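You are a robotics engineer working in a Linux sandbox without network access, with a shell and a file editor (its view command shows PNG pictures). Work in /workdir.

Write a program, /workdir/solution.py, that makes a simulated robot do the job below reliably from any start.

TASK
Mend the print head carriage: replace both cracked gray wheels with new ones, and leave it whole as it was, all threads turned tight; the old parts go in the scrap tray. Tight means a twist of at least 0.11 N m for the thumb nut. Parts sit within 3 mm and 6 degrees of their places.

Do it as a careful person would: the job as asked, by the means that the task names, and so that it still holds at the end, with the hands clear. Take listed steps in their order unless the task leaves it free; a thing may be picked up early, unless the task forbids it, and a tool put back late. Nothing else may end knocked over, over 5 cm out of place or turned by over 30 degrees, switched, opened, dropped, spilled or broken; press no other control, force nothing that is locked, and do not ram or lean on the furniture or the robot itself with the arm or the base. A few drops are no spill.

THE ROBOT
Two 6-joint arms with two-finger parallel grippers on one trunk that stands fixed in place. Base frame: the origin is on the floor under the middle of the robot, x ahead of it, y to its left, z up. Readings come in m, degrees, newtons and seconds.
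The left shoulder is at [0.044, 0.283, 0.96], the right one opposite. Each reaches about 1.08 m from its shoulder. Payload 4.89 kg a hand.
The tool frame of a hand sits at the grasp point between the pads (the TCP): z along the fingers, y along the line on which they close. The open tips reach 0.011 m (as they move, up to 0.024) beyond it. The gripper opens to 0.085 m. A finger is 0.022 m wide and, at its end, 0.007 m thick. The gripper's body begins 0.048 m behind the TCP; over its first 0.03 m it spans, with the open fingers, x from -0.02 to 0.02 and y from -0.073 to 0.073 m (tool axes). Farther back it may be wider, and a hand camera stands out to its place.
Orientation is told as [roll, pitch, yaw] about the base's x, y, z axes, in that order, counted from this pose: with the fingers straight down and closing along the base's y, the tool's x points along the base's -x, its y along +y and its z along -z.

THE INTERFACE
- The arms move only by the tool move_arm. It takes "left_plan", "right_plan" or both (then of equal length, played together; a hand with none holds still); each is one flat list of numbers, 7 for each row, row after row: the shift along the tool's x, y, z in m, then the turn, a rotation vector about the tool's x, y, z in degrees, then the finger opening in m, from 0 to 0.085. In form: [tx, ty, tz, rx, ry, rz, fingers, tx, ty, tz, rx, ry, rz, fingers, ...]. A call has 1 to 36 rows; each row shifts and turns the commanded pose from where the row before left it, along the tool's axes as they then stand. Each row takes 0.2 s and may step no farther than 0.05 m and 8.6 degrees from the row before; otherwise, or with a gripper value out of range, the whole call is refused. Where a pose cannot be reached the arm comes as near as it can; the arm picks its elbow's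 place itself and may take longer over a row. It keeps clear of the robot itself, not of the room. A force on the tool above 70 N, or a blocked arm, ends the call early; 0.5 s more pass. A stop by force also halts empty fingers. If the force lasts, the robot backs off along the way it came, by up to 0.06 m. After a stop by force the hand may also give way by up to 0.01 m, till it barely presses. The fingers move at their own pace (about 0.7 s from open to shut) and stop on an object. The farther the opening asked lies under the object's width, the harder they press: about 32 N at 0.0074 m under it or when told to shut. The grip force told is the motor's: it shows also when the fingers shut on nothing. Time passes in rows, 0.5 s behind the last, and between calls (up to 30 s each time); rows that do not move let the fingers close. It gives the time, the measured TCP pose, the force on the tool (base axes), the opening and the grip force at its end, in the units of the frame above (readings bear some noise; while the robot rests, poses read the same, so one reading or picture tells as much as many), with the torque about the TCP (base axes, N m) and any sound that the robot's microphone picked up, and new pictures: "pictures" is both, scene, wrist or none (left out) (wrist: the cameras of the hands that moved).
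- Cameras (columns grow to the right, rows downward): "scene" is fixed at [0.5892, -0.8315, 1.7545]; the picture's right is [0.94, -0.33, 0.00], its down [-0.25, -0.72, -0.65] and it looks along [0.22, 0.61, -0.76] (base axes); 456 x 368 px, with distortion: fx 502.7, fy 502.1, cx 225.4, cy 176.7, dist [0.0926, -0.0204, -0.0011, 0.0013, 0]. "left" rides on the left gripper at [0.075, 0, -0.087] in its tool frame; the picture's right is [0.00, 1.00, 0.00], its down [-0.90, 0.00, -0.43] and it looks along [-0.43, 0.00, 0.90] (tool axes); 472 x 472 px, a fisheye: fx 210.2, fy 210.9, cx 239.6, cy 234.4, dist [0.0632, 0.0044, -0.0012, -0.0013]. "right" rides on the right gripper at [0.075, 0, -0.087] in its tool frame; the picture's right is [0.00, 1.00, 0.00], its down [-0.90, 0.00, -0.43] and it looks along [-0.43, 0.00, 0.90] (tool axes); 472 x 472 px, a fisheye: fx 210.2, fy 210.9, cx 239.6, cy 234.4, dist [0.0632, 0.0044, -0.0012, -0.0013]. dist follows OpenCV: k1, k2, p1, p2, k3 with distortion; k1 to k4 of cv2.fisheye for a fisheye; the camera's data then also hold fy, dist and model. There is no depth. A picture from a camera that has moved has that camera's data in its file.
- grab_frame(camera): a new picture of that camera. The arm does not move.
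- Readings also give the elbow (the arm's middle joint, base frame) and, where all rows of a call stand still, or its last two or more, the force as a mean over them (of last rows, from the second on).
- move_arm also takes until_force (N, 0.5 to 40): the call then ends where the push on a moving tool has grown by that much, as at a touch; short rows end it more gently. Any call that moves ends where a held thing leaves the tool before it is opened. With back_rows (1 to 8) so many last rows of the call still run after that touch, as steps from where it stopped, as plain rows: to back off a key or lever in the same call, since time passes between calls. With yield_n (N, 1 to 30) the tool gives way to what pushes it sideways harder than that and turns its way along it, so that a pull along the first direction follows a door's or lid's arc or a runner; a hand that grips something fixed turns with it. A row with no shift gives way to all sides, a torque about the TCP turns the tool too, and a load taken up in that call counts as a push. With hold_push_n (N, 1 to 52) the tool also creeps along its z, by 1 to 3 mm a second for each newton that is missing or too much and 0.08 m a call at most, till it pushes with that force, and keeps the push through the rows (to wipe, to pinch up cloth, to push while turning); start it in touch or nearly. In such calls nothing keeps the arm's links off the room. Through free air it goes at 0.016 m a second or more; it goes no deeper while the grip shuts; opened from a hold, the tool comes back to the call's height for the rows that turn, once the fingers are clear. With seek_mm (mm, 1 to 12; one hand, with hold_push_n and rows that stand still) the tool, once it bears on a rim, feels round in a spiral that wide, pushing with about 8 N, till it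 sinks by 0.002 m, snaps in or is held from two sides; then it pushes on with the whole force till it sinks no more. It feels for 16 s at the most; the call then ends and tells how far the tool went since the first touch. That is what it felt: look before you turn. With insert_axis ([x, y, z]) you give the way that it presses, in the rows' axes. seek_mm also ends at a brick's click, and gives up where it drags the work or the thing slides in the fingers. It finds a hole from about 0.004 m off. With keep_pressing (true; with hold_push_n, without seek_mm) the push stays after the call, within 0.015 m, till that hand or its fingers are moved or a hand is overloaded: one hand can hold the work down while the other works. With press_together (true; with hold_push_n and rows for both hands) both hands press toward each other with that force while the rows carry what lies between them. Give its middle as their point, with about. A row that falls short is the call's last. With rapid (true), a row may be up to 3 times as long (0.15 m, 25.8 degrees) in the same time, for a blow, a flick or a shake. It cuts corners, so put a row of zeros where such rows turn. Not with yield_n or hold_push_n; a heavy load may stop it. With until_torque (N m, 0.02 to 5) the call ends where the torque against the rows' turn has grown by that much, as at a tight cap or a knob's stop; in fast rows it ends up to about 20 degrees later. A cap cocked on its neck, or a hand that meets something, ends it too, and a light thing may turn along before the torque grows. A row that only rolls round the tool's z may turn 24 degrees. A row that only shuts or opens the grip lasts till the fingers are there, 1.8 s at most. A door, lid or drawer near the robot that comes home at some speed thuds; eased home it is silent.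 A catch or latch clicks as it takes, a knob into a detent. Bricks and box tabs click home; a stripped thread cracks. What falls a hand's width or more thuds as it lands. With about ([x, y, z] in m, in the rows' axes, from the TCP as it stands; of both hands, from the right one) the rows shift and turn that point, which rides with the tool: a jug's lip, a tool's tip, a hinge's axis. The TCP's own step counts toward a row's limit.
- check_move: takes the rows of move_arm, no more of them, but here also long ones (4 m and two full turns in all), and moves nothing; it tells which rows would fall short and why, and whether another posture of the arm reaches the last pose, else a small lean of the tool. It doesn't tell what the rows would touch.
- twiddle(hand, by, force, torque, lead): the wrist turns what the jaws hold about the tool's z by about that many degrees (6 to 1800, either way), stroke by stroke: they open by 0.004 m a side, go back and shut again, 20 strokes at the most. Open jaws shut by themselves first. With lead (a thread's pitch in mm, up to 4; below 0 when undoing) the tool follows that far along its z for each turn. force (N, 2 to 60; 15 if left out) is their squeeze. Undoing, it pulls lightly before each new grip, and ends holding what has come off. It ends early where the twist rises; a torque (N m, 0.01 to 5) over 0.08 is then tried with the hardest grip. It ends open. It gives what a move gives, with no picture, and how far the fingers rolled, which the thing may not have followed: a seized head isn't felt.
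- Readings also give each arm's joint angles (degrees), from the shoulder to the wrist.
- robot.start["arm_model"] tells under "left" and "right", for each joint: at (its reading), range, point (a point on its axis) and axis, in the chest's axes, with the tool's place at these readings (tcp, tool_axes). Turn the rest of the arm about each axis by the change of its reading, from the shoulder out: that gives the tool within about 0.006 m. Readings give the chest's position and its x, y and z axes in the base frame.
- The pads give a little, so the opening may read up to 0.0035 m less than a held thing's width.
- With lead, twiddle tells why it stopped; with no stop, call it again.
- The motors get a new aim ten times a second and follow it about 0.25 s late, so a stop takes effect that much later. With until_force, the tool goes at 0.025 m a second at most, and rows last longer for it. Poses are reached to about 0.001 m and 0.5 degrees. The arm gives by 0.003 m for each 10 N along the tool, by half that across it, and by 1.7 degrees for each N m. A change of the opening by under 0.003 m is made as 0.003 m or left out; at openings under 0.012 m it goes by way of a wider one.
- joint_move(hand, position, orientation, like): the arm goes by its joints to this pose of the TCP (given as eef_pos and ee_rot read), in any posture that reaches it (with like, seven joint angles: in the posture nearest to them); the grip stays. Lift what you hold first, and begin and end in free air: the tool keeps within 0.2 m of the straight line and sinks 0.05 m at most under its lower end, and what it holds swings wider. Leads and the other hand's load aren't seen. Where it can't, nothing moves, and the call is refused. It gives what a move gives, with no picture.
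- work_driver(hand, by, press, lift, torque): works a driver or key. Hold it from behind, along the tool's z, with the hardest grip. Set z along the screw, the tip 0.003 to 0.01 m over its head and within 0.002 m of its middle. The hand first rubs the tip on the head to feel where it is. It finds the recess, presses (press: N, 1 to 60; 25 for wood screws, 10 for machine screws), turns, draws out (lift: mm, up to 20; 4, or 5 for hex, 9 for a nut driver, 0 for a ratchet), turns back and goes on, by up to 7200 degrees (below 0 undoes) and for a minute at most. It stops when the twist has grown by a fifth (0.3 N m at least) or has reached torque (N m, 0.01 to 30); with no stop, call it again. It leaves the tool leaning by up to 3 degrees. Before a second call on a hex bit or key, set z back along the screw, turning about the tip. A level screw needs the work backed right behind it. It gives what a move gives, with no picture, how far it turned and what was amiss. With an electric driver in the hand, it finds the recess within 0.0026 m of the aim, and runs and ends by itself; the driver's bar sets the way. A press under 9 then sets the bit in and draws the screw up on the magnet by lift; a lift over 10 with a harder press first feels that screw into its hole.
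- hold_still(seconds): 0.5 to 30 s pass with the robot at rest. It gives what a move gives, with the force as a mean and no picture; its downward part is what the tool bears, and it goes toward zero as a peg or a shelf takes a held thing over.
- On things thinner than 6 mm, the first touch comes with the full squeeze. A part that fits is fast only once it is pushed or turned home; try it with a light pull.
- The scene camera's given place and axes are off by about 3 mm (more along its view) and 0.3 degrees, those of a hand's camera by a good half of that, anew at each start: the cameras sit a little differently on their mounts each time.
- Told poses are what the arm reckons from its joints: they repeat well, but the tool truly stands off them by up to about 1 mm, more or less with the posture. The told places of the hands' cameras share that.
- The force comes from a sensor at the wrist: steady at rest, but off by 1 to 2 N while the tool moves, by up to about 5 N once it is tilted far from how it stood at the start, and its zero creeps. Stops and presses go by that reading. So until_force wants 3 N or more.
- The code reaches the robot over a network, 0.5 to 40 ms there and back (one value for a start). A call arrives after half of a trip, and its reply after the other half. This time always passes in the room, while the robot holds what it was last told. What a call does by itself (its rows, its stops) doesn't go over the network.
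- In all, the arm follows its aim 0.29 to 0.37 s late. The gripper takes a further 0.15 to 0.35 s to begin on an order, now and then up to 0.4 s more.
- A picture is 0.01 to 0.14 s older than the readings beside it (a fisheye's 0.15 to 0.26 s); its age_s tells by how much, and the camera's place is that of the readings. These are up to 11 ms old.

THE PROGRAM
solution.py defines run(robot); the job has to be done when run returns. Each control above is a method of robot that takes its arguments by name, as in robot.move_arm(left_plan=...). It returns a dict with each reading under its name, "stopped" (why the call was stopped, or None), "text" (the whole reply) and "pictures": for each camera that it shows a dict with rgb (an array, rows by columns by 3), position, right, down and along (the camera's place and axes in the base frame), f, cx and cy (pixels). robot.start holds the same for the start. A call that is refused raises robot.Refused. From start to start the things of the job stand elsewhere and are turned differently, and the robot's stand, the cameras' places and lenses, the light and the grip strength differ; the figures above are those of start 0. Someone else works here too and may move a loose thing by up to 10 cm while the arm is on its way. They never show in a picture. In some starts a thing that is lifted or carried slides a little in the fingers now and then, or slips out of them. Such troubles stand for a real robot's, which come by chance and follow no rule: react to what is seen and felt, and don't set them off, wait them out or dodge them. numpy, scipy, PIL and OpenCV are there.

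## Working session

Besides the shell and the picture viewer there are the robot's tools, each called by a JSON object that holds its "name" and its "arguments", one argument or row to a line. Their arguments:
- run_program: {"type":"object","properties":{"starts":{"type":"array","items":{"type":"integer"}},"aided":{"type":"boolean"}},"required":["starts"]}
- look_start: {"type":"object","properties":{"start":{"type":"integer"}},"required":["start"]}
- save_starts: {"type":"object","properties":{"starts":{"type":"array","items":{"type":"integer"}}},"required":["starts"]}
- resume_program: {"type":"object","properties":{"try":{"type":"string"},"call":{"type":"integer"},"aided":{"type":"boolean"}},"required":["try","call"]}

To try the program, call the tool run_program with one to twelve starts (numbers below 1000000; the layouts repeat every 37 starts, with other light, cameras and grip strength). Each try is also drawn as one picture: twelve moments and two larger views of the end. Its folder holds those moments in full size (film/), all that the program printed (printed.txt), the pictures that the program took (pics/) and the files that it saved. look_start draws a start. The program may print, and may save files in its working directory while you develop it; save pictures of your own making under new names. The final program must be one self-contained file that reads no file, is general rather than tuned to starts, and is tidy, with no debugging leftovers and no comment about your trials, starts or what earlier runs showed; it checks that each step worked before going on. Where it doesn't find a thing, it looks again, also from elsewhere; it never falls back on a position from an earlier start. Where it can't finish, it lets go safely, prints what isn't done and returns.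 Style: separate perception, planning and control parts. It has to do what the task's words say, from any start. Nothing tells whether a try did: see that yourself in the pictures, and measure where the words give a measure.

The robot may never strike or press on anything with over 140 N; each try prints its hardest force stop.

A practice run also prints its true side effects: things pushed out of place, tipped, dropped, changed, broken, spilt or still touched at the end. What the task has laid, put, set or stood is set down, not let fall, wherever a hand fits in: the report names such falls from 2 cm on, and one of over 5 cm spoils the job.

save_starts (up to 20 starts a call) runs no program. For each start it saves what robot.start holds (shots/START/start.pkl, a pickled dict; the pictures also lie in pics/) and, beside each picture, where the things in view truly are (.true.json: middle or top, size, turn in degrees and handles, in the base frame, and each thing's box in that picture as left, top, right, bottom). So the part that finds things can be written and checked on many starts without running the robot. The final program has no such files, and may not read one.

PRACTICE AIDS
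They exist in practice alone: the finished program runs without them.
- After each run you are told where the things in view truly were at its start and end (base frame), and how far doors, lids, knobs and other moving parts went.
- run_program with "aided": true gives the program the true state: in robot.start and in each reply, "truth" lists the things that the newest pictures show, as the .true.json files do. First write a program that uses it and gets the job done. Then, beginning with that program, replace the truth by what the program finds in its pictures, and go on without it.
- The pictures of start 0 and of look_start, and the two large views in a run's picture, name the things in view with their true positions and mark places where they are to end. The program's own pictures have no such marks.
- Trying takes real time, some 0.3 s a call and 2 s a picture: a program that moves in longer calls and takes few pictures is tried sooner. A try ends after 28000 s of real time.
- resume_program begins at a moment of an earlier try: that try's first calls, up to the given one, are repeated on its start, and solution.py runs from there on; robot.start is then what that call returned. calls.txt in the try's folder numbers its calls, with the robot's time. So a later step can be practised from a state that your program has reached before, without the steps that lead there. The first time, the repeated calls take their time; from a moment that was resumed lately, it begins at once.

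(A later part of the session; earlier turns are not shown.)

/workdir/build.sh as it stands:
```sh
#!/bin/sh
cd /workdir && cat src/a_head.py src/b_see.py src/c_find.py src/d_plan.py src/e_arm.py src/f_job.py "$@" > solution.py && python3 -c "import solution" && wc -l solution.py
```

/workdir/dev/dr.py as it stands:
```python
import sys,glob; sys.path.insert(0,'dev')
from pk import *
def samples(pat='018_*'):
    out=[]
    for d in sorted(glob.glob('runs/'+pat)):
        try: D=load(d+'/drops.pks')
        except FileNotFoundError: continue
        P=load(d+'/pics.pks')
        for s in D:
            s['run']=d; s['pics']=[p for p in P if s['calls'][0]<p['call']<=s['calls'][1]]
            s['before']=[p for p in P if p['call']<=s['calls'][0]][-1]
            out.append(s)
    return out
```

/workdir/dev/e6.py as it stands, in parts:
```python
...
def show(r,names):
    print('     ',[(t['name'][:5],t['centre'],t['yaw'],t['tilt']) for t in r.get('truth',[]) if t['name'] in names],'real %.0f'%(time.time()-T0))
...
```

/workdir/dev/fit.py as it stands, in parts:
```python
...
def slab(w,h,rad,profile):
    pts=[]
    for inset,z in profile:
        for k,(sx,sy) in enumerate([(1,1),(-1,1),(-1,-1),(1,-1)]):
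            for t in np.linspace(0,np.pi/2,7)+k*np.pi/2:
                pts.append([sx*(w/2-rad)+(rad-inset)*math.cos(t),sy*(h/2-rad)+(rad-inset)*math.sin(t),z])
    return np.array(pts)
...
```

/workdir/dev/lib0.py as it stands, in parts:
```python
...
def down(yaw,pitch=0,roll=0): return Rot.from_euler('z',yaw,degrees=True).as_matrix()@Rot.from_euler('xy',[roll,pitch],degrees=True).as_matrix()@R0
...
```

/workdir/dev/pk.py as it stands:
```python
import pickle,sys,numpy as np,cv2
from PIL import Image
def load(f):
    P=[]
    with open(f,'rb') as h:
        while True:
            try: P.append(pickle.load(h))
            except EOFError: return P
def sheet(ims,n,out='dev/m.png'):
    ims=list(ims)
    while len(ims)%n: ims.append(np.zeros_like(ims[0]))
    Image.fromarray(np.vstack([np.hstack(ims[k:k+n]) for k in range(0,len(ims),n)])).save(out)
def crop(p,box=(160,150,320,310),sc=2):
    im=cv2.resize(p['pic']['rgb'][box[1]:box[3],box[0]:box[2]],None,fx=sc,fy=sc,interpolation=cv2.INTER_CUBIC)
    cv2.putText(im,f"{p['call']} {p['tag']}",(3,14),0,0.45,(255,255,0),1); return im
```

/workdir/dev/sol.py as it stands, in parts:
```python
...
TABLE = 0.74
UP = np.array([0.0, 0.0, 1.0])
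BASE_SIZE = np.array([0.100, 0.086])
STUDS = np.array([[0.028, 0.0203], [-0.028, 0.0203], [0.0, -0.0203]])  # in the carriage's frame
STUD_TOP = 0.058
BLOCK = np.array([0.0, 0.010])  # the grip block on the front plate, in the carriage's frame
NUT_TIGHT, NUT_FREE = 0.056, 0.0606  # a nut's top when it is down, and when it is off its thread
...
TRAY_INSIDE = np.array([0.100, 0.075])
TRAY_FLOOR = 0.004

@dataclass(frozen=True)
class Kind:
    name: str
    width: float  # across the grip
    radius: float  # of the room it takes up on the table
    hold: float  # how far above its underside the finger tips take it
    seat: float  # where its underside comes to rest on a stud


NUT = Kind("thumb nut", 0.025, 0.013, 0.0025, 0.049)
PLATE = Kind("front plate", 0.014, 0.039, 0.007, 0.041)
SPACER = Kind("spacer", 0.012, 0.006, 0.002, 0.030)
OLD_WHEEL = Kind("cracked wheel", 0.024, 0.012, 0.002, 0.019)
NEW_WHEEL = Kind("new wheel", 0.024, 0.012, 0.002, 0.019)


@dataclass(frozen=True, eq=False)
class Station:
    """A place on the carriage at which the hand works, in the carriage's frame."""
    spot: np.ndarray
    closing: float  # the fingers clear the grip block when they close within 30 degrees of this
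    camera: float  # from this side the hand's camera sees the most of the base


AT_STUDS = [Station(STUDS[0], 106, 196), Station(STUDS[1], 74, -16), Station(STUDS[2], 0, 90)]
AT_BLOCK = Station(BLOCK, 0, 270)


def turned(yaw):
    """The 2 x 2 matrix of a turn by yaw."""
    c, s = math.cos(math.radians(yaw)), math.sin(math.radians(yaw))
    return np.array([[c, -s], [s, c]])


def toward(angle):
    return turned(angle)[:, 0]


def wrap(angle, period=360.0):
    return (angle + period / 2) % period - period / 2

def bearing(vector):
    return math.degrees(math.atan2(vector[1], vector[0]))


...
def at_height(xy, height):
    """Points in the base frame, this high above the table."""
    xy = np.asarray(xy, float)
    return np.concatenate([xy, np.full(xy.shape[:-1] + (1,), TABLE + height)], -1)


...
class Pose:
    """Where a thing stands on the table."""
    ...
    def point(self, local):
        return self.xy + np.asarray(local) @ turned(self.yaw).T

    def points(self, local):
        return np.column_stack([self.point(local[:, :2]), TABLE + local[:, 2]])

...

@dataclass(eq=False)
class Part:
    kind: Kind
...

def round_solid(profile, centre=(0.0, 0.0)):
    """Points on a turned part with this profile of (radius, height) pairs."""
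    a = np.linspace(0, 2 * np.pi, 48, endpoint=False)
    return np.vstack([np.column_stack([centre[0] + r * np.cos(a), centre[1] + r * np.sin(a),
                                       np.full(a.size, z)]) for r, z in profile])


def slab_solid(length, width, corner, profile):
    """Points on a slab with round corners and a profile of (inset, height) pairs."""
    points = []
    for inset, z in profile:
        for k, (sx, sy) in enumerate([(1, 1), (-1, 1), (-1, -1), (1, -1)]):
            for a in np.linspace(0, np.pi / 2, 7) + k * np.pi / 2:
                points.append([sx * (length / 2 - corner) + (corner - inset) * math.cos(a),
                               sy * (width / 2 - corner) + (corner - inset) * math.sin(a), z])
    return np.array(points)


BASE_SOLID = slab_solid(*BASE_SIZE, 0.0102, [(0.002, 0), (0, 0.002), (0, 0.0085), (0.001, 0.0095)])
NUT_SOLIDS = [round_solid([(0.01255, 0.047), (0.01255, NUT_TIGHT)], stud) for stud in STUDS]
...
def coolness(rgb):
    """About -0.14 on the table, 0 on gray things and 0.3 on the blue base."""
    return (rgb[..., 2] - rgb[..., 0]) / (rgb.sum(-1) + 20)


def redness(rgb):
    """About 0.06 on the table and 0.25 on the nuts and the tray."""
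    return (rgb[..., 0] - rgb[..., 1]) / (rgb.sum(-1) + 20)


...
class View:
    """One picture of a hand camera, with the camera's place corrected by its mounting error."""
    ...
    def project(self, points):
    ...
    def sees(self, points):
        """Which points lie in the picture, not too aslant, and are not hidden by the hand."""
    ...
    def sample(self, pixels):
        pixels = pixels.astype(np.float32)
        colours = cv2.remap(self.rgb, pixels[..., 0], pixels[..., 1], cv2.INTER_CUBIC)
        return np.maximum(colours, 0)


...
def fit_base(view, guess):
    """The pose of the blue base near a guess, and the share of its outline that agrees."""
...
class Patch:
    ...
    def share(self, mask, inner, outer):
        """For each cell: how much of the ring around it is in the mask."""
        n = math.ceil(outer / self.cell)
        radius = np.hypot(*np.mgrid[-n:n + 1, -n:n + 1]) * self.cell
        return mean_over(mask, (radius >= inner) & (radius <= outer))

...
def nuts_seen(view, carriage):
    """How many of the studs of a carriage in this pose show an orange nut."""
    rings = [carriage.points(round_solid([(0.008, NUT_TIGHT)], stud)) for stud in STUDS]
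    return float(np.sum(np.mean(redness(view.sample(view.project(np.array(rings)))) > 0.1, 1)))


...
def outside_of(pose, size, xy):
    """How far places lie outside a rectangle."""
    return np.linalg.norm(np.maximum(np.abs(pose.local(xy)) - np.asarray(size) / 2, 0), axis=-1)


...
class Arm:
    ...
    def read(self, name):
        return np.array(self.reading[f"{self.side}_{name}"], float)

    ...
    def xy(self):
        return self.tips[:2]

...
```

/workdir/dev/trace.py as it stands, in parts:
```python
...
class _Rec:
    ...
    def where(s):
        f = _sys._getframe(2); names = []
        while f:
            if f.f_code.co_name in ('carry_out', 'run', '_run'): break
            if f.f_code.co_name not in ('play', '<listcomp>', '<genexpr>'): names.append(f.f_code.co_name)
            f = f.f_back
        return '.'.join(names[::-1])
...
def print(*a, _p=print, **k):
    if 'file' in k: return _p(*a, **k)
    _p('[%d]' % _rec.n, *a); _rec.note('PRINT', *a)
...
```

View /workdir/dev/m.png

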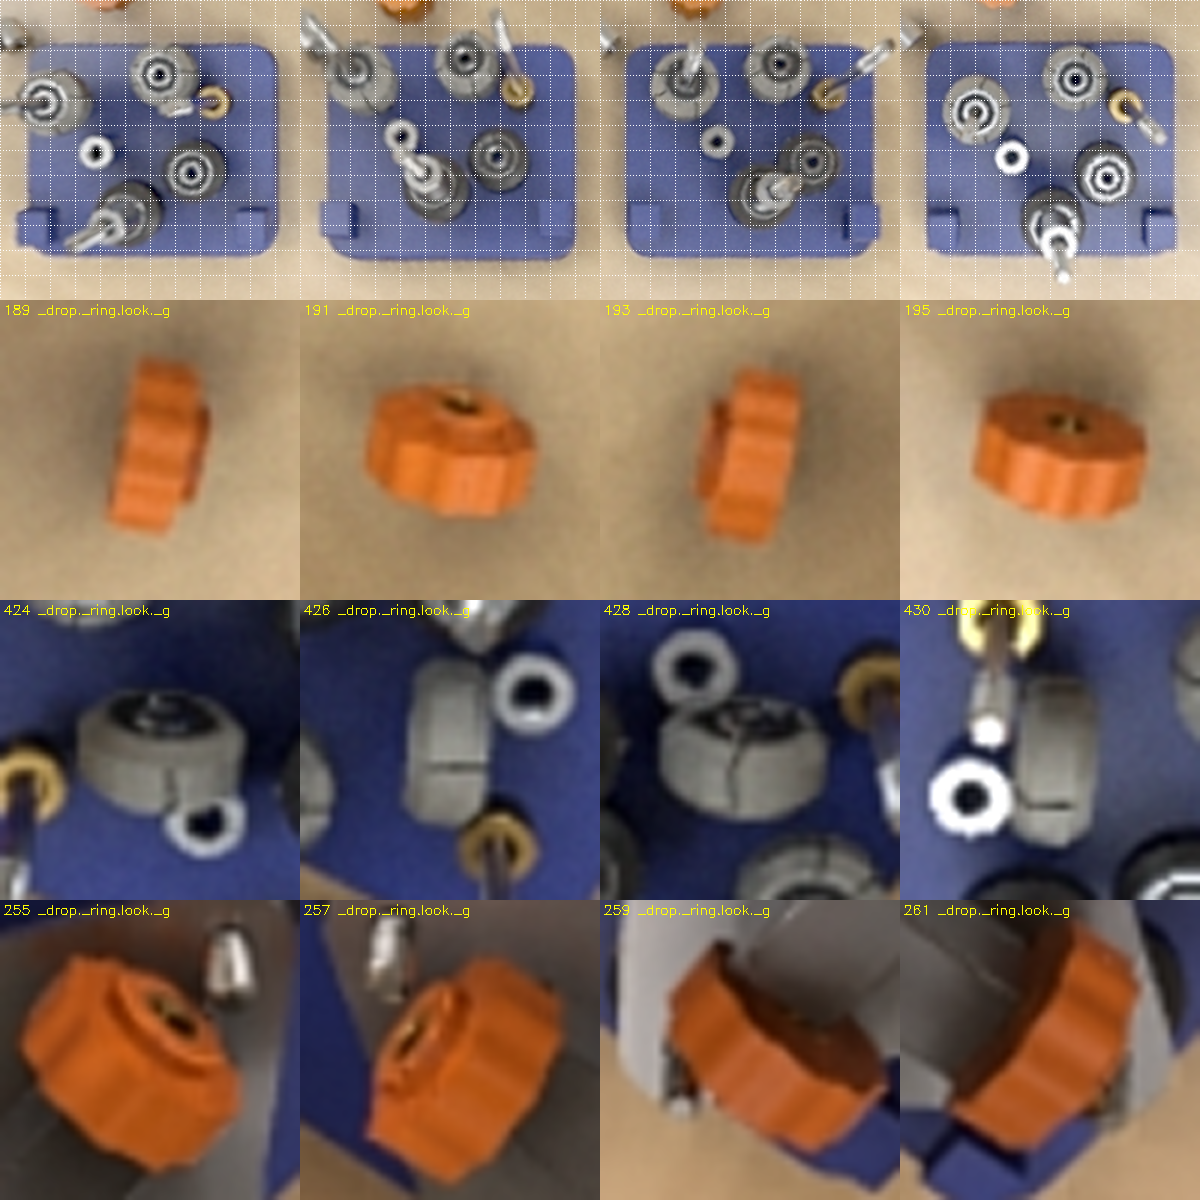

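```bash
cd /workdir; python - <<'E'
import sys; sys.path.insert(0,'dev')
from dr import *
from sol import *
S=samples()
seen=set()
for s in S:
    if s['run'] in seen or s['kind']!='thumb nut': continue
    seen.add(s['run'])
    p=s['pics'][0]; v=View(p['pic'],p['mount'],p['w'])
    f=lambda c:'r%.2f y%.2f c%.2f'%(np.median(redness(c)),np.median((c[...,1]-c[...,2])/(c.sum(-1)+20)),np.median(coolness(c)))
    n=v.sample(v.project(np.array(s['truth']['centre'])+np.random.uniform(-.005,.005,(1,50,3))))
    p=s['before']; v=View(p['pic'],p['mount'],p['w']); tr=Pose(*s['tray'])
    t=v.sample(v.project(at_height(tr.point(np.random.uniform(-.03,.03,(1,50,2))),.004)))
    b=v.sample(v.project(at_height(Pose(*s['carriage']).point(np.random.uniform(-.04,.04,(1,200,2))),.0095)))
    cb=coolness(b); print(s['run'],'nut',f(n),'tray',f(t),v.sees(at_height(tr.xy,0)),'base',np.percentile(cb[cb>.1],[10,50,90]).round(2))
E
```

```text
runs/018_start1 nut r0.27 y0.17 c-0.44 tray r0.00 y0.00 c0.00 False base [0.14 0.17 0.24]
runs/018_start12 nut r0.24 y0.14 c-0.38 tray r0.00 y0.00 c0.00 False base [0.15 0.17 0.24]
runs/018_start13 nut r0.24 y0.19 c-0.45 tray r0.00 y0.00 c0.00 False base [0.12 0.14 0.19]
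runs/018_start14 nut r0.31 y0.19 c-0.50 tray r0.27 y0.06 c-0.34 True base [0.12 0.15 0.19]
runs/018_start17 nut r0.27 y0.18 c-0.46 tray r0.17 y0.03 c-0.20 True base [0.14 0.17 0.23]
runs/018_start2 nut r0.26 y0.20 c-0.45 tray r0.20 y0.04 c-0.23 True base [0.14 0.17 0.22]
runs/018_start3 nut r0.22 y0.14 c-0.37 tray r0.00 y0.00 c0.00 False base [0.13 0.16 0.23]
runs/018_start5 nut r0.24 y0.18 c-0.43 tray r0.22 y0.05 c-0.27 True base [0.17 0.19 0.24]
runs/018_start6 nut r0.22 y0.14 c-0.36 tray r0.23 y0.05 c-0.28 True base [0.1  0.13 0.17]
runs/018_start7 nut r0.27 y0.18 c-0.45 tray r0.00 y0.00 c0.00 False base [0.13 0.17 0.22]
runs/018_start8 nut r0.22 y0.15 c-0.38 tray r0.25 y0.05 c-0.31 True base [0.12 0.15 0.18]
runs/018_start9 nut r0.24 y0.15 c-0.39 tray r0.00 y0.00 c0.00 False base [0.1  0.12 0.15]
```

```bash
cd /workdir; cp -r src dev/src_v2; python - <<'E'
p='src/a_head.py'; s=open(p).read()
a=s.index('@dataclass(frozen=True)\nclass Kind'); b=s.index('@dataclass(frozen=True, eq=False)\nclass Station')
kinds='''@dataclass(frozen=True, eq=False)
class Kind:
    name: str
    width: float  # across the grip
    radius: float  # of the room it takes up on the table
    hold: float  # how far above its underside the finger tips take it
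    middle: float  # how far above its underside the middle of its grip lies
    seat: float  # where its underside comes to rest on a stud
    solids: list  # its convex pieces, the one to be gripped first


NUT = Kind("thumb nut", 0.025, 0.013, 0.0025, 0.0075, 0.049,
           [cylinder(0.01255, 0.003, 0.012), cylinder(0.0075, 0, 0.003)])
PLATE = Kind("front plate", 0.014, 0.039, 0.007, 0.011, 0.041,
             [box((0, 0), (0.014, 0.024), 0.003, 0.019),
              np.vstack([cylinder(0.0085, 0, 0.003, stud - BLOCK)[::3] for stud in STUDS])])
SPACER = Kind("spacer", 0.012, 0.006, 0.002, 0.0055, 0.030, [cylinder(0.006, 0, 0.011)])
OLD_WHEEL, NEW_WHEEL = (
    Kind(name, 0.024, 0.012, 0.002, 0.0055, 0.019,
         [np.vstack([cylinder(0.012, 0.0025, 0.0085), cylinder(0.009, 0, 0.011)])])
    for name in ("cracked wheel", "new wheel"))


'''
s=s[:a]+s[b:]
a=s.index('def round_solid'); b=s.index('def slab_solid')
s=s[:a]+'''def cylinder(radius, bottom, top, centre=(0.0, 0.0)):
    """A convex solid is the hull of its points."""
    ring = np.array([centre + radius * toward(a) for a in np.arange(0, 360, 7.5)])
    return np.vstack([np.insert(ring, 2, z, axis=1) for z in (bottom, top)])


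def box(centre, size, bottom, top):
    return np.array([[centre[0] + a * size[0], centre[1] + b * size[1], z]
                     for a in (-0.5, 0.5) for b in (-0.5, 0.5) for z in (bottom, top)])


'''+s[b:]
s=s.replace('def slab_solid(length, width, corner, profile):\n    """Points on a slab','def slab(length, width, corner, profile):\n    """A slab')
a=s.index('BASE_SOLID =')
s=s[:a]+kinds+'''BASE_SOLID = slab(*BASE_SIZE, 0.0102, [(0.002, 0), (0, 0.002), (0, 0.0085), (0.001, 0.0095)])
NUT_SOLIDS = [cylinder(0.01255, 0.047, NUT_TIGHT, stud) for stud in STUDS]
LUGS = [box((x, -0.031), (0.012, 0.014), 0.0095, 0.018) for x in (-0.042, 0.042)]
POSTS = ([cylinder(0.0025, 0.019, STUD_TOP, stud) for stud in STUDS]
         + [cylinder(0.006, 0.0095, 0.019, stud) for stud in STUDS]
         + [kind.solids[0] + [*STUDS[2], kind.seat] for kind in (NEW_WHEEL, SPACER)])
TRAY_SOLIDS = ([box((0, 0), TRAY_INSIDE, 0, TRAY_FLOOR)]
               + [box((x, 0), (0.005, 0.085), 0, 0.022) for x in (-0.0525, 0.0525)]
               + [box((0, y), (0.110, 0.005), 0, 0.022) for y in (-0.04, 0.04)])
'''
# Part after Kind; add Lie
a=s.index('@dataclass(eq=False)\nclass Part'); b=s.index('def cylinder')
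part=s[a:b]; s=s[:a]+s[b:]
a=s.index('@dataclass(frozen=True, eq=False)\nclass Station'); b=s.index('def turned')
station=s[a:b]; s=s[:a]+s[b:]
s+='\n\n'+station+part+'''@dataclass
class Lie:
    """How a fallen part lies: the middle of its grip in the base frame, and its axes."""
    kind: Kind
    centre: np.ndarray
    axes: np.ndarray

    @property
    def solids(self):
        return [self.centre + (solid - self.kind.middle * UP) @ self.axes.T for solid in self.kind.solids]

    @property
    def bottom(self):
        return min(solid[:, 2].min() for solid in self.solids) - TABLE

    @property
    def tilt(self):
        """0 upright, 90 on its side, 180 upside down. Wheels and spacers are alike on both faces."""
        rise = self.axes[2, 2] if self.kind in (NUT, PLATE) else abs(self.axes[2, 2])
        return math.degrees(math.acos(np.clip(rise, -1, 1)))

    def moved(self, shift, turn=(0.0, 0.0, 0.0)):
        return Lie(self.kind, self.centre + shift, Rotation.from_rotvec(turn).as_matrix() @ self.axes)
'''
open(p,'w').write(s)
p='src/c_find.py'; s=open(p).read()
s=s.replace('carriage.points(round_solid([(0.008, NUT_TIGHT)], stud))','carriage.points(cylinder(0.008, NUT_TIGHT, NUT_TIGHT, stud))')
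s+='''

def fill_hull(image, pixels, value):
    """Paint the convex hull of these (row, column) places."""
    hull = cv2.convexHull(np.round(16 * pixels[:, ::-1]).astype(np.int32))
    cv2.fillConvexPoly(image, hull, value, shift=4)


class Evidence(Patch):
    """What a view says of a fallen part: 1 where it shows the part's colour, -1 where it does not,
    0 where it cannot tell because of the hand or of things that are known to be there."""

    def __init__(self, view, kind, known, centre, half, cell):
        super().__init__(view, centre, half, 0.01, cell)
        self.eye = view.place
        if kind is NUT:
            like = self.red & (self.rgb[..., 1] - self.rgb[..., 2] > 0.09 * (self.rgb.sum(-1) + 20))
        else:
            like = self.seen & ~self.clear & ~self.red & (coolness(self.rgb) < 0.07)
        speck = np.ones((max(2, round(0.003 / cell)),) * 2)
        like = ndimage.binary_fill_holes(ndimage.binary_opening(like, speck))
        covered = ndimage.binary_dilation(self.cover(known), speck)
        self.votes = np.where(like, 1.0, -1.0) * (self.seen & ~(covered & (~like | (kind is not NUT))))

    def cells(self, points):
        """The (row, column) places at which these points show."""
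        scale = (TABLE + 0.01 - self.eye[2]) / (points[..., 2:] - self.eye[2])
        return (self.eye[:2] + (points[..., :2] - self.eye[:2]) * scale - self.xy[0, 0]) / self.cell

    def cover(self, solids):
        image = np.zeros(self.seen.shape, np.uint8)
        for solid in solids:
            fill_hull(image, self.cells(solid), 1)
        return image > 0
'''
open(p,'w').write(s)
E
sed -n 1,75p src/a_head.py | head -40; ./build.sh >/dev/null; cp solution.py dev/sol.py
cat >> dev/dr.py <<'E'

import sol
from sol import *
KINDS={k.name:k for k in (NUT,PLATE,SPACER,OLD_WHEEL,NEW_WHEEL)}
TN={'thumb nut':NUT,'aluminum spacer':SPACER,'cracked gray wheel':OLD_WHEEL,'roller wheel':NEW_WHEEL,'front plate':PLATE}
def scene(s):
    """views, kind, carriage, known [(kind or None, solid)]"""
    views=[View(p['pic'],p['mount'],p['w']) for p in s['pics']]
    car=Pose(*s['carriage']); c,sh=max((fit_base(v,car) for v in views),key=lambda f:f[1])
    if sh>.3: car=c
    order=[(NUT,0),(NUT,1),(NUT,2),(PLATE,None),(SPACER,0),(SPACER,1),(OLD_WHEEL,0),(OLD_WHEEL,1),(NEW_WHEEL,0),(NEW_WHEEL,1)]
    known=[(None,car.points(x)) for x in POSTS]; on=[]
    for i,((k,st),ps) in enumerate(zip(order,s['parts'])):
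        if i==s['index']: continue
        if ps is None:
            spot=BLOCK if st is None else STUDS[st]; z=s['tops'][i]-.012 if k is NUT else k.seat
            known+=[(k,car.points(x+[*spot,z])) for x in k.solids]; on.append(np.append(car.point(spot),TABLE+z+.006))
        elif k is PLATE: known+=[(k,Pose(*ps).points(x)) for x in k.solids]
    on+=[np.append(car.point(STUDS[2]),TABLE+z) for z in (.0245,.0355)]
    T={}
    for p in s['pics']+[s['before']]:
        for t in p['truth']:
            if t['name'] in TN and t['name']!='front plate' and not (p is s['before'] and (t['name']==s['truth']['name'])): T[(t['name'],tuple(np.round(t['centre'],2)))]=t
    for t in T.values():
        c=np.array(t['centre']); k=TN[t['name']]
        if np.linalg.norm(c-s['truth']['centre'])<.003 or any(np.linalg.norm(c-o)<.005 for o in on): continue
        h=.006 if t['tilt']%180<10 or t['tilt']%180>170 or k is SPACER else .012
        known.append((k,cylinder(k.radius+(.002 if k is SPACER and t['tilt']%180 else 0),c[2]-h,c[2]+h,c[:2])))
    return views,KINDS[s['kind']],car,known
E
python - <<'E'
import sys; sys.path.insert(0,'dev')
from dr import *
S=samples(); ims=[]
for i in (0,3,4,10,12,15,20,21,27,32,42,65):
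    s=S[i]; views,k,car,known=scene(s)
    for v in views[::2]:
        e=Evidence(v,k,[x for _,x in known],np.array(s['truth']['centre']),0.05,0.0005)
        ims+=[e.rgb.clip(0,255).astype(np.uint8),np.repeat(((e.votes+1)*127).astype(np.uint8)[...,None],3,-1)]
sheet(ims,8)
E
```

```text
"""Mend the print head carriage: swap its two cracked wheels for new ones."""
import math
from dataclasses import dataclass

import cv2
import numpy as np
from scipy import ndimage
from scipy.spatial.transform import Rotation

# ======================================================================================
# The parts. Lengths in m, angles in degrees, heights above the table.
# ======================================================================================

TABLE = 0.74
UP = np.array([0.0, 0.0, 1.0])

BASE_SIZE = np.array([0.100, 0.086])
STUDS = np.array([[0.028, 0.0203], [-0.028, 0.0203], [0.0, -0.0203]])  # in the carriage's frame
STUD_TOP = 0.058
BLOCK = np.array([0.0, 0.010])  # the grip block on the front plate, in the carriage's frame
NUT_TIGHT, NUT_FREE = 0.056, 0.0606  # a nut's top when it is down, and when it is off its thread
TIGHT = 0.19  # N m as felt: the 0.11 asked, plus the thread's drag under the push, plus a margin
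TRAY_INSIDE = np.array([0.100, 0.075])
TRAY_FLOOR = 0.004


def turned(yaw):
    """The 2 x 2 matrix of a turn by yaw."""
    c, s = math.cos(math.radians(yaw)), math.sin(math.radians(yaw))
    return np.array([[c, -s], [s, c]])


def toward(angle):
    return turned(angle)[:, 0]


def wrap(angle, period=360.0):
    return (angle + period / 2) % period - period / 2
```

View /workdir/dev/m.png

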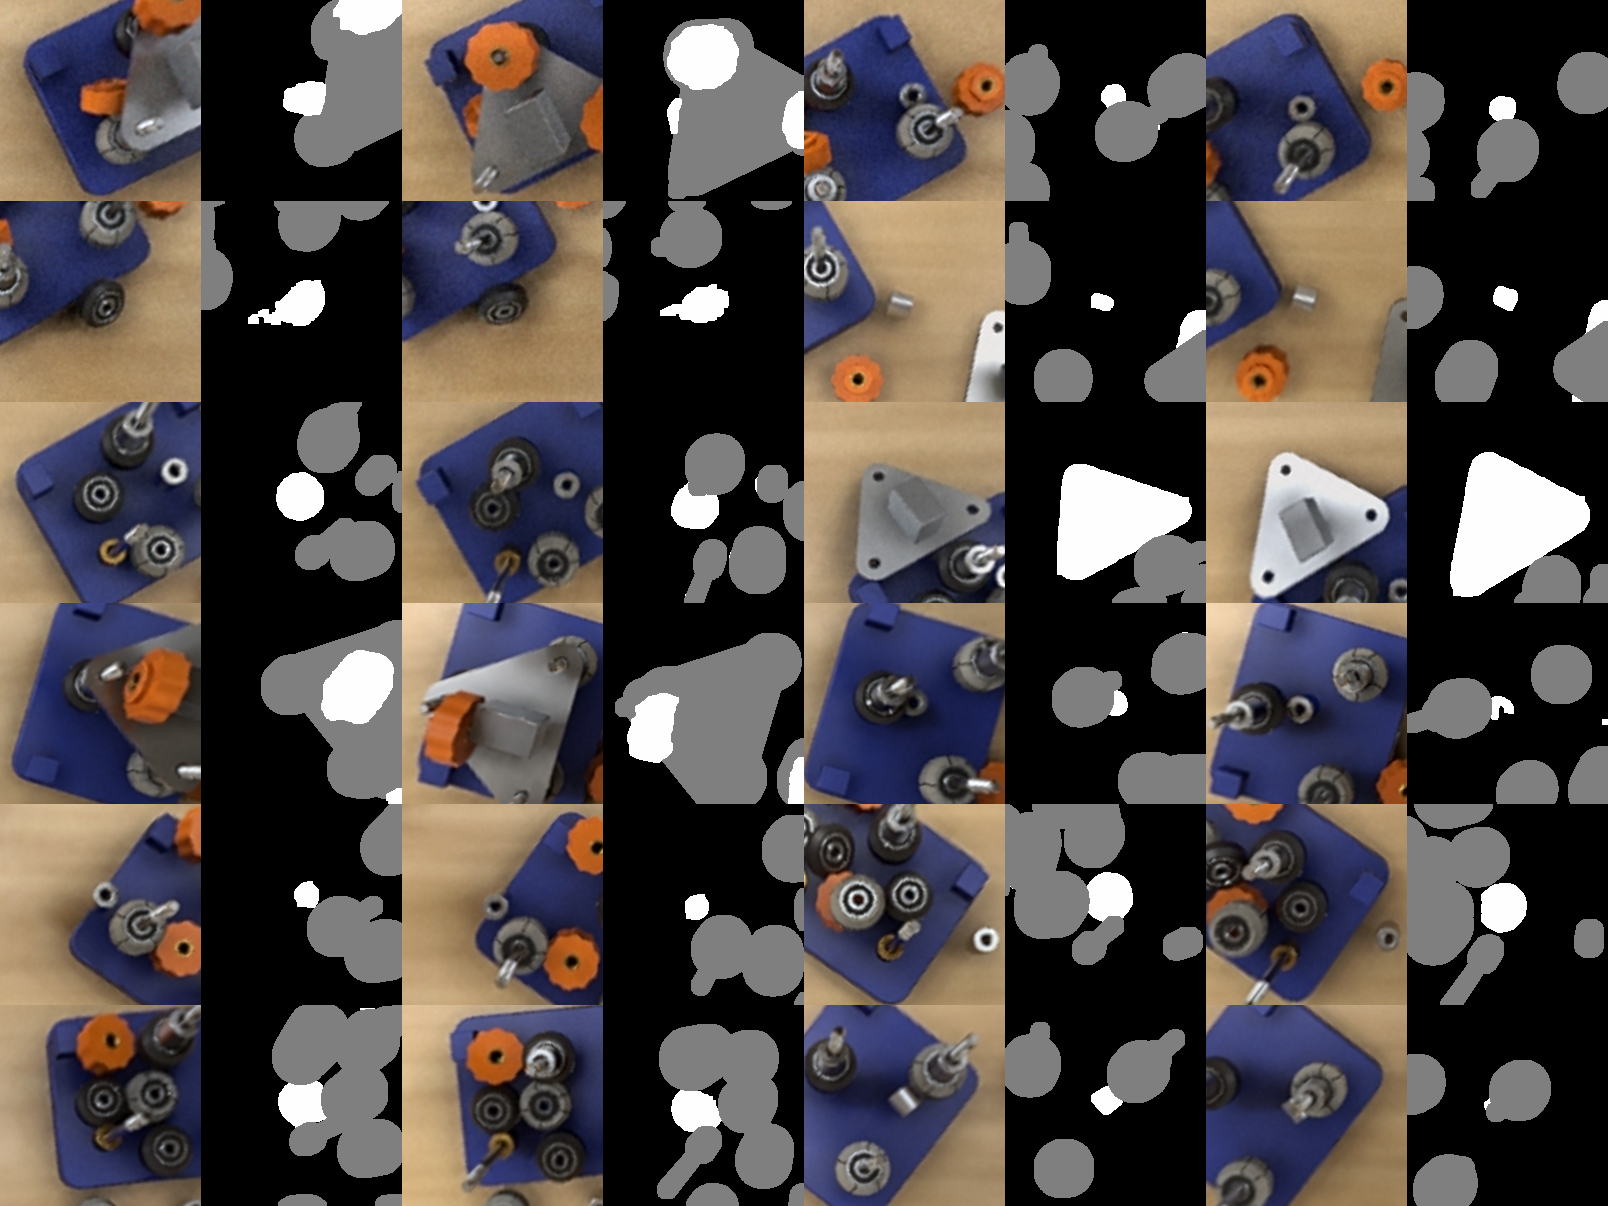

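```bash
cd /workdir; python - <<'E'
import sys; sys.path.insert(0,'dev')
from dr import *
S=samples(); ims=[]
for i in (10,22,37,48,65,28,38,3,21,27):
    s=S[i]; views,k,car,known=scene(s)
    for v in views:
        e=Evidence(v,k,[x for _,x in known],np.array(s['truth']['centre']),0.015,0.00015)
        ims+=[e.rgb.clip(0,255).astype(np.uint8)[:200,:200]]
sheet(ims,8)
E
```

```text
(no output)
```

View /workdir/dev/m.png

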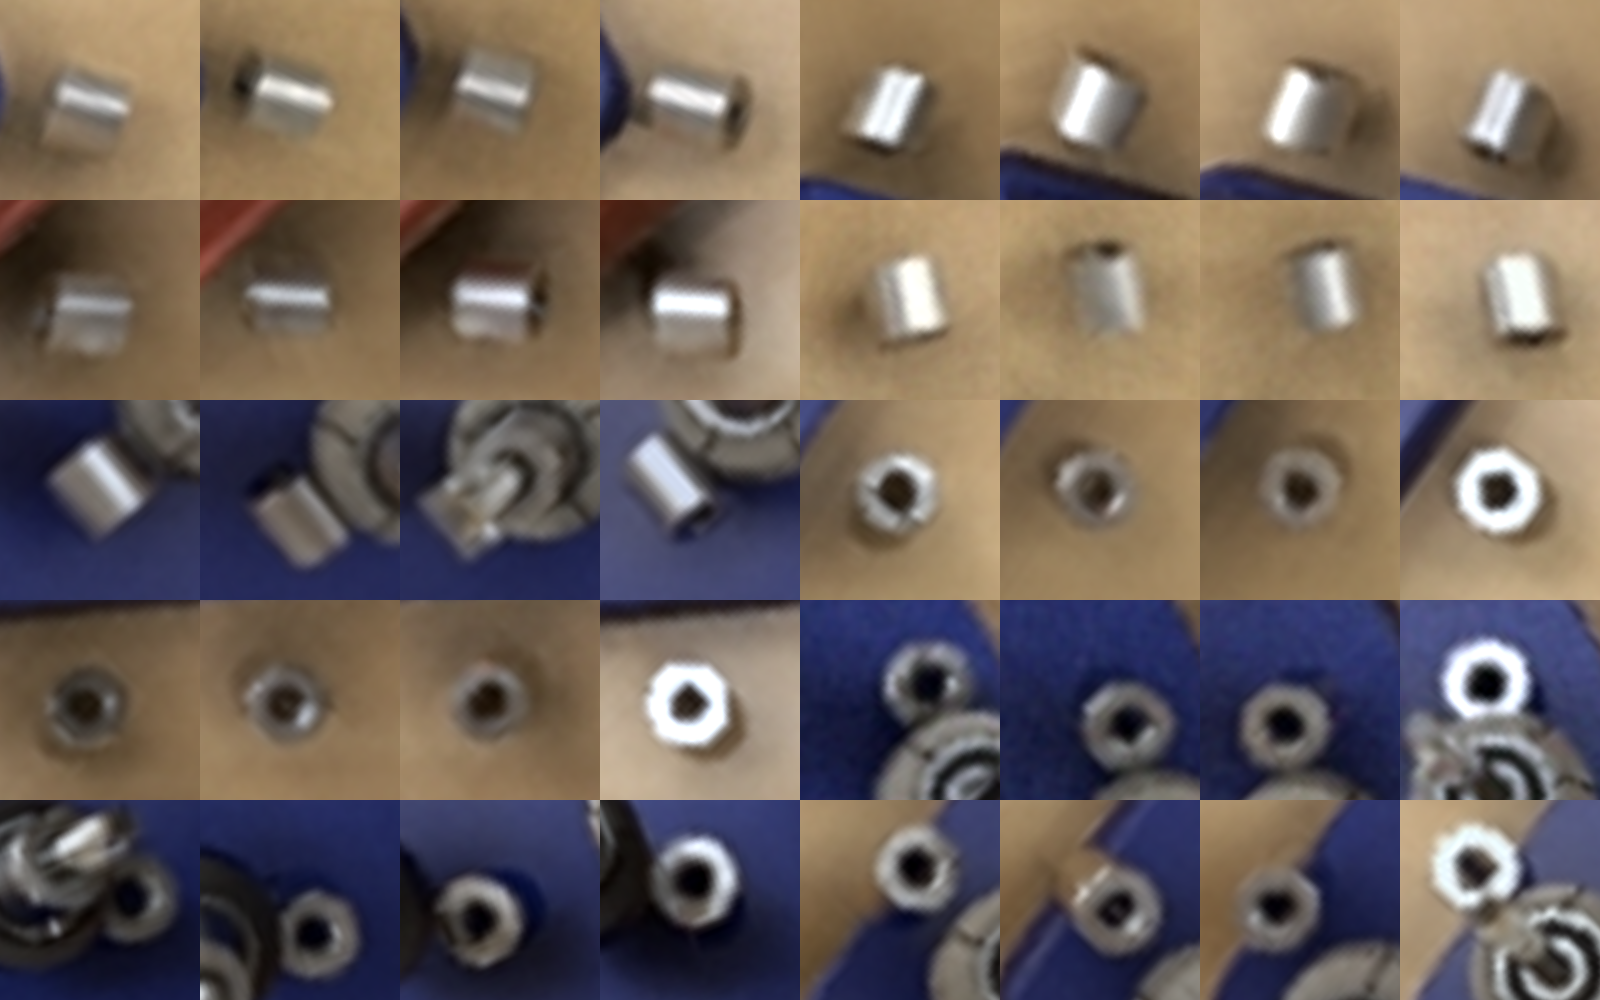

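```bash
cd /workdir; python - <<'E'
p='src/c_find.py'; s=open(p).read()
a=s.index('def fill_hull')
s=s[:a]+'''class Evidence(Patch):
    """What a view says of a fallen part: 1 where it shows the part's colour, -1 where it does not,
    0 where it cannot tell because of the hand or of things that are known to be there."""

    def __init__(self, view, kind, scene, centre, half, cell):
        super().__init__(view, centre, half, 0.01, cell)
        self.eye = view.place
        if kind is NUT:
            like = self.red & (self.rgb[..., 1] - self.rgb[..., 2] > 0.09 * (self.rgb.sum(-1) + 20))
        else:
            like = self.seen & ~self.clear & ~self.red & (coolness(self.rgb) < 0.07)
        speck = np.ones((max(2, round(0.002 / cell)),) * 2, np.uint8)
        like = ndimage.binary_opening(ndimage.binary_fill_holes(ndimage.binary_closing(like, speck)), speck)
        orange, gray = (cv2.dilate(self.cover(solids), speck, iterations=2) > 0
                        for solids in (scene.orange, scene.gray))
        shown = like & ~(orange if kind is NUT else gray)
        self.votes = shown - 1.0 * (self.seen & ~like & ~orange & ~gray)

    def cells(self, points):
        """The (row, column) places at which these points show."""
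        scale = (TABLE + 0.01 - self.eye[2]) / (points[..., 2:] - self.eye[2])
        return (self.eye[:2] + (points[..., :2] - self.eye[:2]) * scale - self.xy[0, 0]) / self.cell

    def cover(self, solids):
        image = np.zeros(self.seen.shape, np.uint8)
        for solid in solids:
            fill_hull(image, self.cells(solid), 1)
        return image

    def at(self, values, points):
        return ndimage.map_coordinates(values, np.moveaxis(self.cells(points), -1, 0), order=1)


def spot_fallen(views, kind, scene, near, half):
    """The point in space at which the views best agree on a stray spot of the part's size, or None."""
    cell, core = 0.001 if kind is SPACER else 0.002, min(0.75 * kind.radius, 0.02)
    total = count = 0
    for view in views:
        seen = Evidence(view, kind, scene, near, half, cell)
        points = np.array([at_height(seen.xy[::2, ::2], z) for z in (0.008, 0.016, 0.026, 0.04, 0.056)])
        around = seen.share(seen.votes > 0, kind.radius + 0.004, kind.radius + 0.008)
        total = total + seen.at(seen.share(seen.votes, 0, core) - 2 * around, points)
        count = count + seen.at(seen.seen * 1.0, points)
    score = total / (count + 1) * scene.bears(points)
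    return points[np.unravel_index(score.argmax(), score.shape)] if score.max() > 0.12 else None


def fit_fallen(views, kind, scene, near):
    """How the part lies near this point, going by its outlines; None if they do not bear that out."""
    evidence = [Evidence(view, kind, scene, near, kind.radius + 0.025, kind.radius / 20) for view in views]
    full = len(views) * math.pi * 20 ** 2 * (0.55 if kind is PLATE else 1)

    def agreement(lie):
        solids = lie.solids
        points = np.vstack(solids)
        lift = np.min(points[:, 2] - TABLE - scene.floor(points[:, :2]))
        votes = sum(np.sum(seen.votes * seen.cover(solids)) for seen in evidence)
        return votes / full - (min(20 * lift, 0.1) if lift > 0 else -100 * lift)

    def refine(lie, size, count):
        def varied(x):
            return lie.moved(0.004 * x[:3], 0.35 * x[3:])
        options = {"initial_simplex": size * (np.eye(7, 6) - 0.15), "maxfev": count}
        return varied(optimize.minimize(lambda x: -agreement(varied(x)), np.zeros(6),
                                        method="Nelder-Mead", options=options).x)

    tilts = (0,) if kind in (PLATE, SPACER) else (0, 45, 90, 135, 180)
    lies = [refine(Lie(kind, near, Rotation.from_euler("yz", [tilt, yaw], degrees=True).as_matrix()), 1, 80)
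            for tilt in tilts for yaw in range(0, 360, 60 if tilt % 180 or kind is PLATE else 360)]
    lies = [refine(refine(lie, 0.8, 200), 0.3, 150) for lie in sorted(lies, key=agreement)[-5:]]
    best = max(lies, key=agreement)
    if agreement(best) < 0.15:
        return None
    return read_spacer(views, best.centre) if kind is SPACER else best


def read_spacer(views, centre):
    """A spacer's outline is much the same every way. Upright it shows its dark bore; lying, a
    gleam along its axis."""
    offsets = np.moveaxis(np.mgrid[-16:17, -16:17], 0, -1) * 0.0005
    radius = np.linalg.norm(offsets, axis=-1)
    top = centre + np.insert(offsets, 2, 0.0055, axis=-1)
    shades = [np.log(view.sample(view.project(top)).sum(-1) + 20) for view in views if view.sees(centre)]
    bores = []
    for shade in shades:
        blurred = ndimage.gaussian_filter(shade, 1.5)
        core = np.unravel_index(np.where(radius < 0.0025, blurred, np.inf).argmin(), radius.shape)
        ring = np.abs(np.linalg.norm(offsets - offsets[core], axis=-1) - 0.0042) < 0.0005
        bores.append(np.percentile(shade[ring], 25) - blurred[core])
    if np.median(bores) > 0.2:
        return Lie(SPACER, centre, np.eye(3))
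    slopes = np.hstack([np.array(np.gradient(shade))[:, radius < 0.0035] for shade in shades])
    axis = np.linalg.eigh(slopes @ slopes.T)[1][:, 0]
    return Lie(SPACER, centre, Rotation.from_euler("yz", [90, bearing(axis)], degrees=True).as_matrix())
'''
open(p,'w').write(s)
p='src/a_head.py'; s=open(p).read()
s=s.replace('from scipy import ndimage','from scipy import ndimage, optimize')
s=s.replace('''def slab(''','''def fill_hull(image, places, value):
    """Paint the convex hull of these (row, column) places."""
    cv2.fillConvexPoly(image, cv2.convexHull(np.round(16 * places[:, ::-1]).astype(np.int32)), value, shift=4)


def slab(''')
open(p,'w').write(s)
p='dev/dr.py'; s=open(p).read()
s+='''
class Sc:
    def __init__(s,car,tray,known):
        s.car,s.tray=car,tray; s.orange=[x for k,x in known if k is NUT]; s.gray=[x for k,x in known if k is not NUT]
    def floor(s,xy): return 0.0095*(outside_of(s.car,BASE_SIZE,xy)==0)+TRAY_FLOOR*(outside_of(s.tray,TRAY_INSIDE,xy)==0)
    def bears(s,p): return p[...,0]<1.06
'''
s=s.replace("elif k is PLATE: known+=[(k,Pose(*ps).points(x)) for x in k.solids]","""elif k is PLATE:
            t=[t for p in s['pics'] for t in p['truth'] if t['name']=='front plate']
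            known+=[(k,Pose(ps[0],t[0]['yaw'] if t else 0).points(x)) for x in k.solids]""")
open(p,'w').write(s)
E
./build.sh >/dev/null; cp solution.py dev/sol.py; nproc
cat > dev/f1.py <<'E'
import sys,time; sys.path.insert(0,'dev')
import os; os.environ['OMP_NUM_THREADS']='1'
from dr import *
from multiprocessing import Pool
S=samples(sys.argv[1] if len(sys.argv)>1 else '018_*')
def one(i):
    cv2.setNumThreads(1)
    s=S[i]; views,k,car,known=scene(s); sc=Sc(car,Pose(*s['tray']),known); c=np.array(s['truth']['centre']); t0=time.time()
    p=spot_fallen(views,k,sc,c[:2]+[.02,.03],.2); t1=time.time()
    o='%d %s z%.0f t%d: '%(i,k.name[:9],(c[2]-.74)*1e3,s['truth']['tilt'])
    if p is None: return o+'NOT SPOTTED',None
    if np.linalg.norm(p-c)>.014: o+='SPOT %s '%((p-c)*1e3).round()
    l=fit_fallen(views,k,sc,p)
    if l is None: return o+'NO FIT',None
    mid=l.centre+l.axes[:,2]*((.006 if k is NUT else .0095 if k is PLATE else .0055)-k.middle)
    return o+'%s t%.0f a%.0f/%.0f'%(((mid-c)*1e3).round(1),l.tilt,bearing(l.axes[:,2]),s['truth']['yaw'])+(' %.0fs %.0fs'%(t1-t0,time.time()-t1) if i<5 else ''),l
if __name__=='__main__':
    with Pool(os.cpu_count()) as P: R=P.map(one,range(len(S)))
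    for o,l in R: print(o)
    pickle.dump([l and (l.centre,l.axes) for _,l in R],open('dev/lies.pk','wb'))
E
time python dev/f1.py
```

```text
2
0 thumb nut z24 t116: [ 1.9  1.6 -0.6] t113 a1/-111 0s 1s
1 thumb nut z6 t180: [0.9 0.3 0.7] t177 a-41/-118 0s 1s
2 thumb nut z20 t158: [1.5 1.5 0.6] t152 a-50/-17 0s 1s
3 spacer z15 t180: [3.5 1.3 4.2] t0 a0/146 0s 0s
4 new wheel z10 t137: [1.5 0.3 1.6] t55 a29/-91 0s 1s
5 front pla z9 t0: [10.3  3.2  0.8] t1 a-89/-70
6 thumb nut z16 t0: [-0.7 -0.8  2.3] t166 a-76/-51
7 thumb nut z13 t90: [-0.5 -1.4 -0.1] t93 a39/-48
8 thumb nut z6 t0: [ 0.  -2.4  0.3] t2 a135/179
9 spacer z35 t0: SPOT [ 42. -60.  -9.] NO FIT
10 spacer z6 t90: [ 0.2 -2.  -0.2] t90 a-106/-15
11 cracked w z24 t0: NOT SPOTTED
12 new wheel z15 t180: [-1.5 -2.2  3.5] t27 a60/26
13 cracked w z22 t90: [-0.4 -1.6 -0.4] t87 a144/-126
14 new wheel z15 t0: [-0.6 -1.4  4.2] t35 a151/-7
15 front pla z17 t17: [9.3 2.9 1.7] t12 a-164/-61
16 thumb nut z6 t180: [ 1.1 -0.3  0.4] t178 a-74/-117
17 thumb nut z62 t3: NOT SPOTTED
18 thumb nut z11 t45: [ 1.8  1.1 -0.1] t44 a69/134
19 thumb nut z6 t180: [1.6 1.  0.9] t176 a-80/-7
20 thumb nut z57 t90: [ 1.6  2.9 -4.5] t11 a63/165
21 spacer z15 t180: [ 1.6 -1.4  2.5] t0 a0/-14
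22 spacer z6 t90: [ 1.7 -0.9  0.2] t90 a157/-112
23 cracked w z5 t0: [2.  0.6 0.6] t0 a-70/-13
24 thumb nut z13 t90: [-1.2  0.2  0.1] t95 a-134/-43
25 thumb nut z16 t0: NOT SPOTTED
26 thumb nut z18 t20: [-1.7  1.7  2.2] t156 a-126/122
27 spacer z15 t0: [-1.2 -0.6  0.6] t0 a0/12
28 spacer z5 t0: [-1.7 -0.6  1.1] t0 a0/-101
29 cracked w z15 t180: [-1.8  0.   0.3] t2 a-26/145
30 new wheel z20 t39: [-1.5  0.2 -0.1] t43 a-132/-122
31 cracked w z27 t180: [-0.9 -0.3 -0.1] t9 a-162/47
32 new wheel z15 t0: [-1.3 -1.2  0.2] t1 a149/88
33 front pla z21 t4: [ 5.7 -4.9 -3.3] t4 a-142/-116
34 thumb nut z6 t180: [ 0.5 -1.3  1. ] t176 a-149/5
35 thumb nut z13 t90: NOT SPOTTED
36 thumb nut z18 t18: [0.  0.6 0.9] t163 a-49/-128
37 spacer z6 t90: [-1.3 -3.6  2.2] t90 a-64/176
38 spacer z5 t0: [ 0.  -2.2  1. ] t0 a0/-83
39 cracked w z5 t180: [-0.3 -1.9  0.8] t2 a-121/-90
40 new wheel z15 t0: [ 1.3 -0.9  2.9] t21 a119/-78
41 cracked w z15 t0: [ 0.  -1.3  0.2] t1 a-143/-88
42 new wheel z15 t0: [-0.1  0.1  2.1] t14 a-4/62
43 front pla z42 t48: SPOT [-148.  -70.   14.] NO FIT
44 thumb nut z6 t0: [-1.4  1.5  0.2] t1 a139/25
45 thumb nut z13 t90: NOT SPOTTED
46 thumb nut z18 t21: [0.8 1.7 1.3] t161 a-156/-129
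47 spacer z35 t0: SPOT [192.  86.  -9.] [203.   78.1 -12.9] t90 a-83/-52
48 spacer z6 t90: [-0.8  2.3 -0.2] t90 a-166/101
49 cracked w z5 t0: [-1.7  1.9  0.6] t1 a112/148
50 new wheel z15 t0: [-2.4  2.6  2.1] t14 a-15/-100
51 cracked w z15 t0: [-0.9  1.3  0.2] t1 a-91/92
52 new wheel z11 t55: [-1.3  2.1  1.2] t66 a-140/150
53 front pla z15 t11: [6.5 9.  3.7] t5 a-126/-47
54 thumb nut z6 t180: [0.9 0.8 0.9] t176 a-101/-70
55 thumb nut z13 t140: [-0.9  0.9 -0.6] t142 a70/-137
56 thumb nut z16 t0: [-0.1  1.4  4.3] t154 a12/-68
57 thumb nut z13 t90: [-0.1  1.6 -0.3] t91 a-88/1
58 thumb nut z14 t122: [-0.9  2.8 -0.1] t120 a-79/45
59 thumb nut z62 t43: [ 0.4  2.3 -3.2] t28 a111/150
60 thumb nut z16 t180: [ 1.6  1.7 -0.5] t180 a131/-150
61 thumb nut z6 t180: [0.1 1.5 0.6] t177 a7/94
62 thumb nut z13 t90: [-1.1 -2.  -0.3] t92 a17/-70
63 thumb nut z6 t0: [-0.2 -1.5  2.4] t168 a-117/-161
64 thumb nut z55 t0: SPOT [  0.  -2. -15.] [-1.3 -1.1  2.1] t175 a27/-170
65 spacer z16 t90: SPOT [172.  -4.  24.] [176.7  -4.7  20.1] t90 a-80/127
real	0m31.783s
user	0m55.844s
sys	0m0.611s
```

```bash
cd /workdir; python - <<'E'
import sys; sys.path.insert(0,'dev')
from dr import *
S=samples(); ims=[]
for i in (17,25,35,45,43,47,65,9):
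    s=S[i]; views,k,car,known=scene(s); sc=Sc(car,Pose(*s['tray']),known)
    for v in views[1:3]:
        e=Evidence(v,k,sc,np.array(s['truth']['centre']),0.2,0.002)
        ims+=[e.rgb.clip(0,255).astype(np.uint8),np.repeat(((e.votes+1)*127).astype(np.uint8)[...,None],3,-1)]
sheet(ims,8)
E
```

```text
(no output)
```

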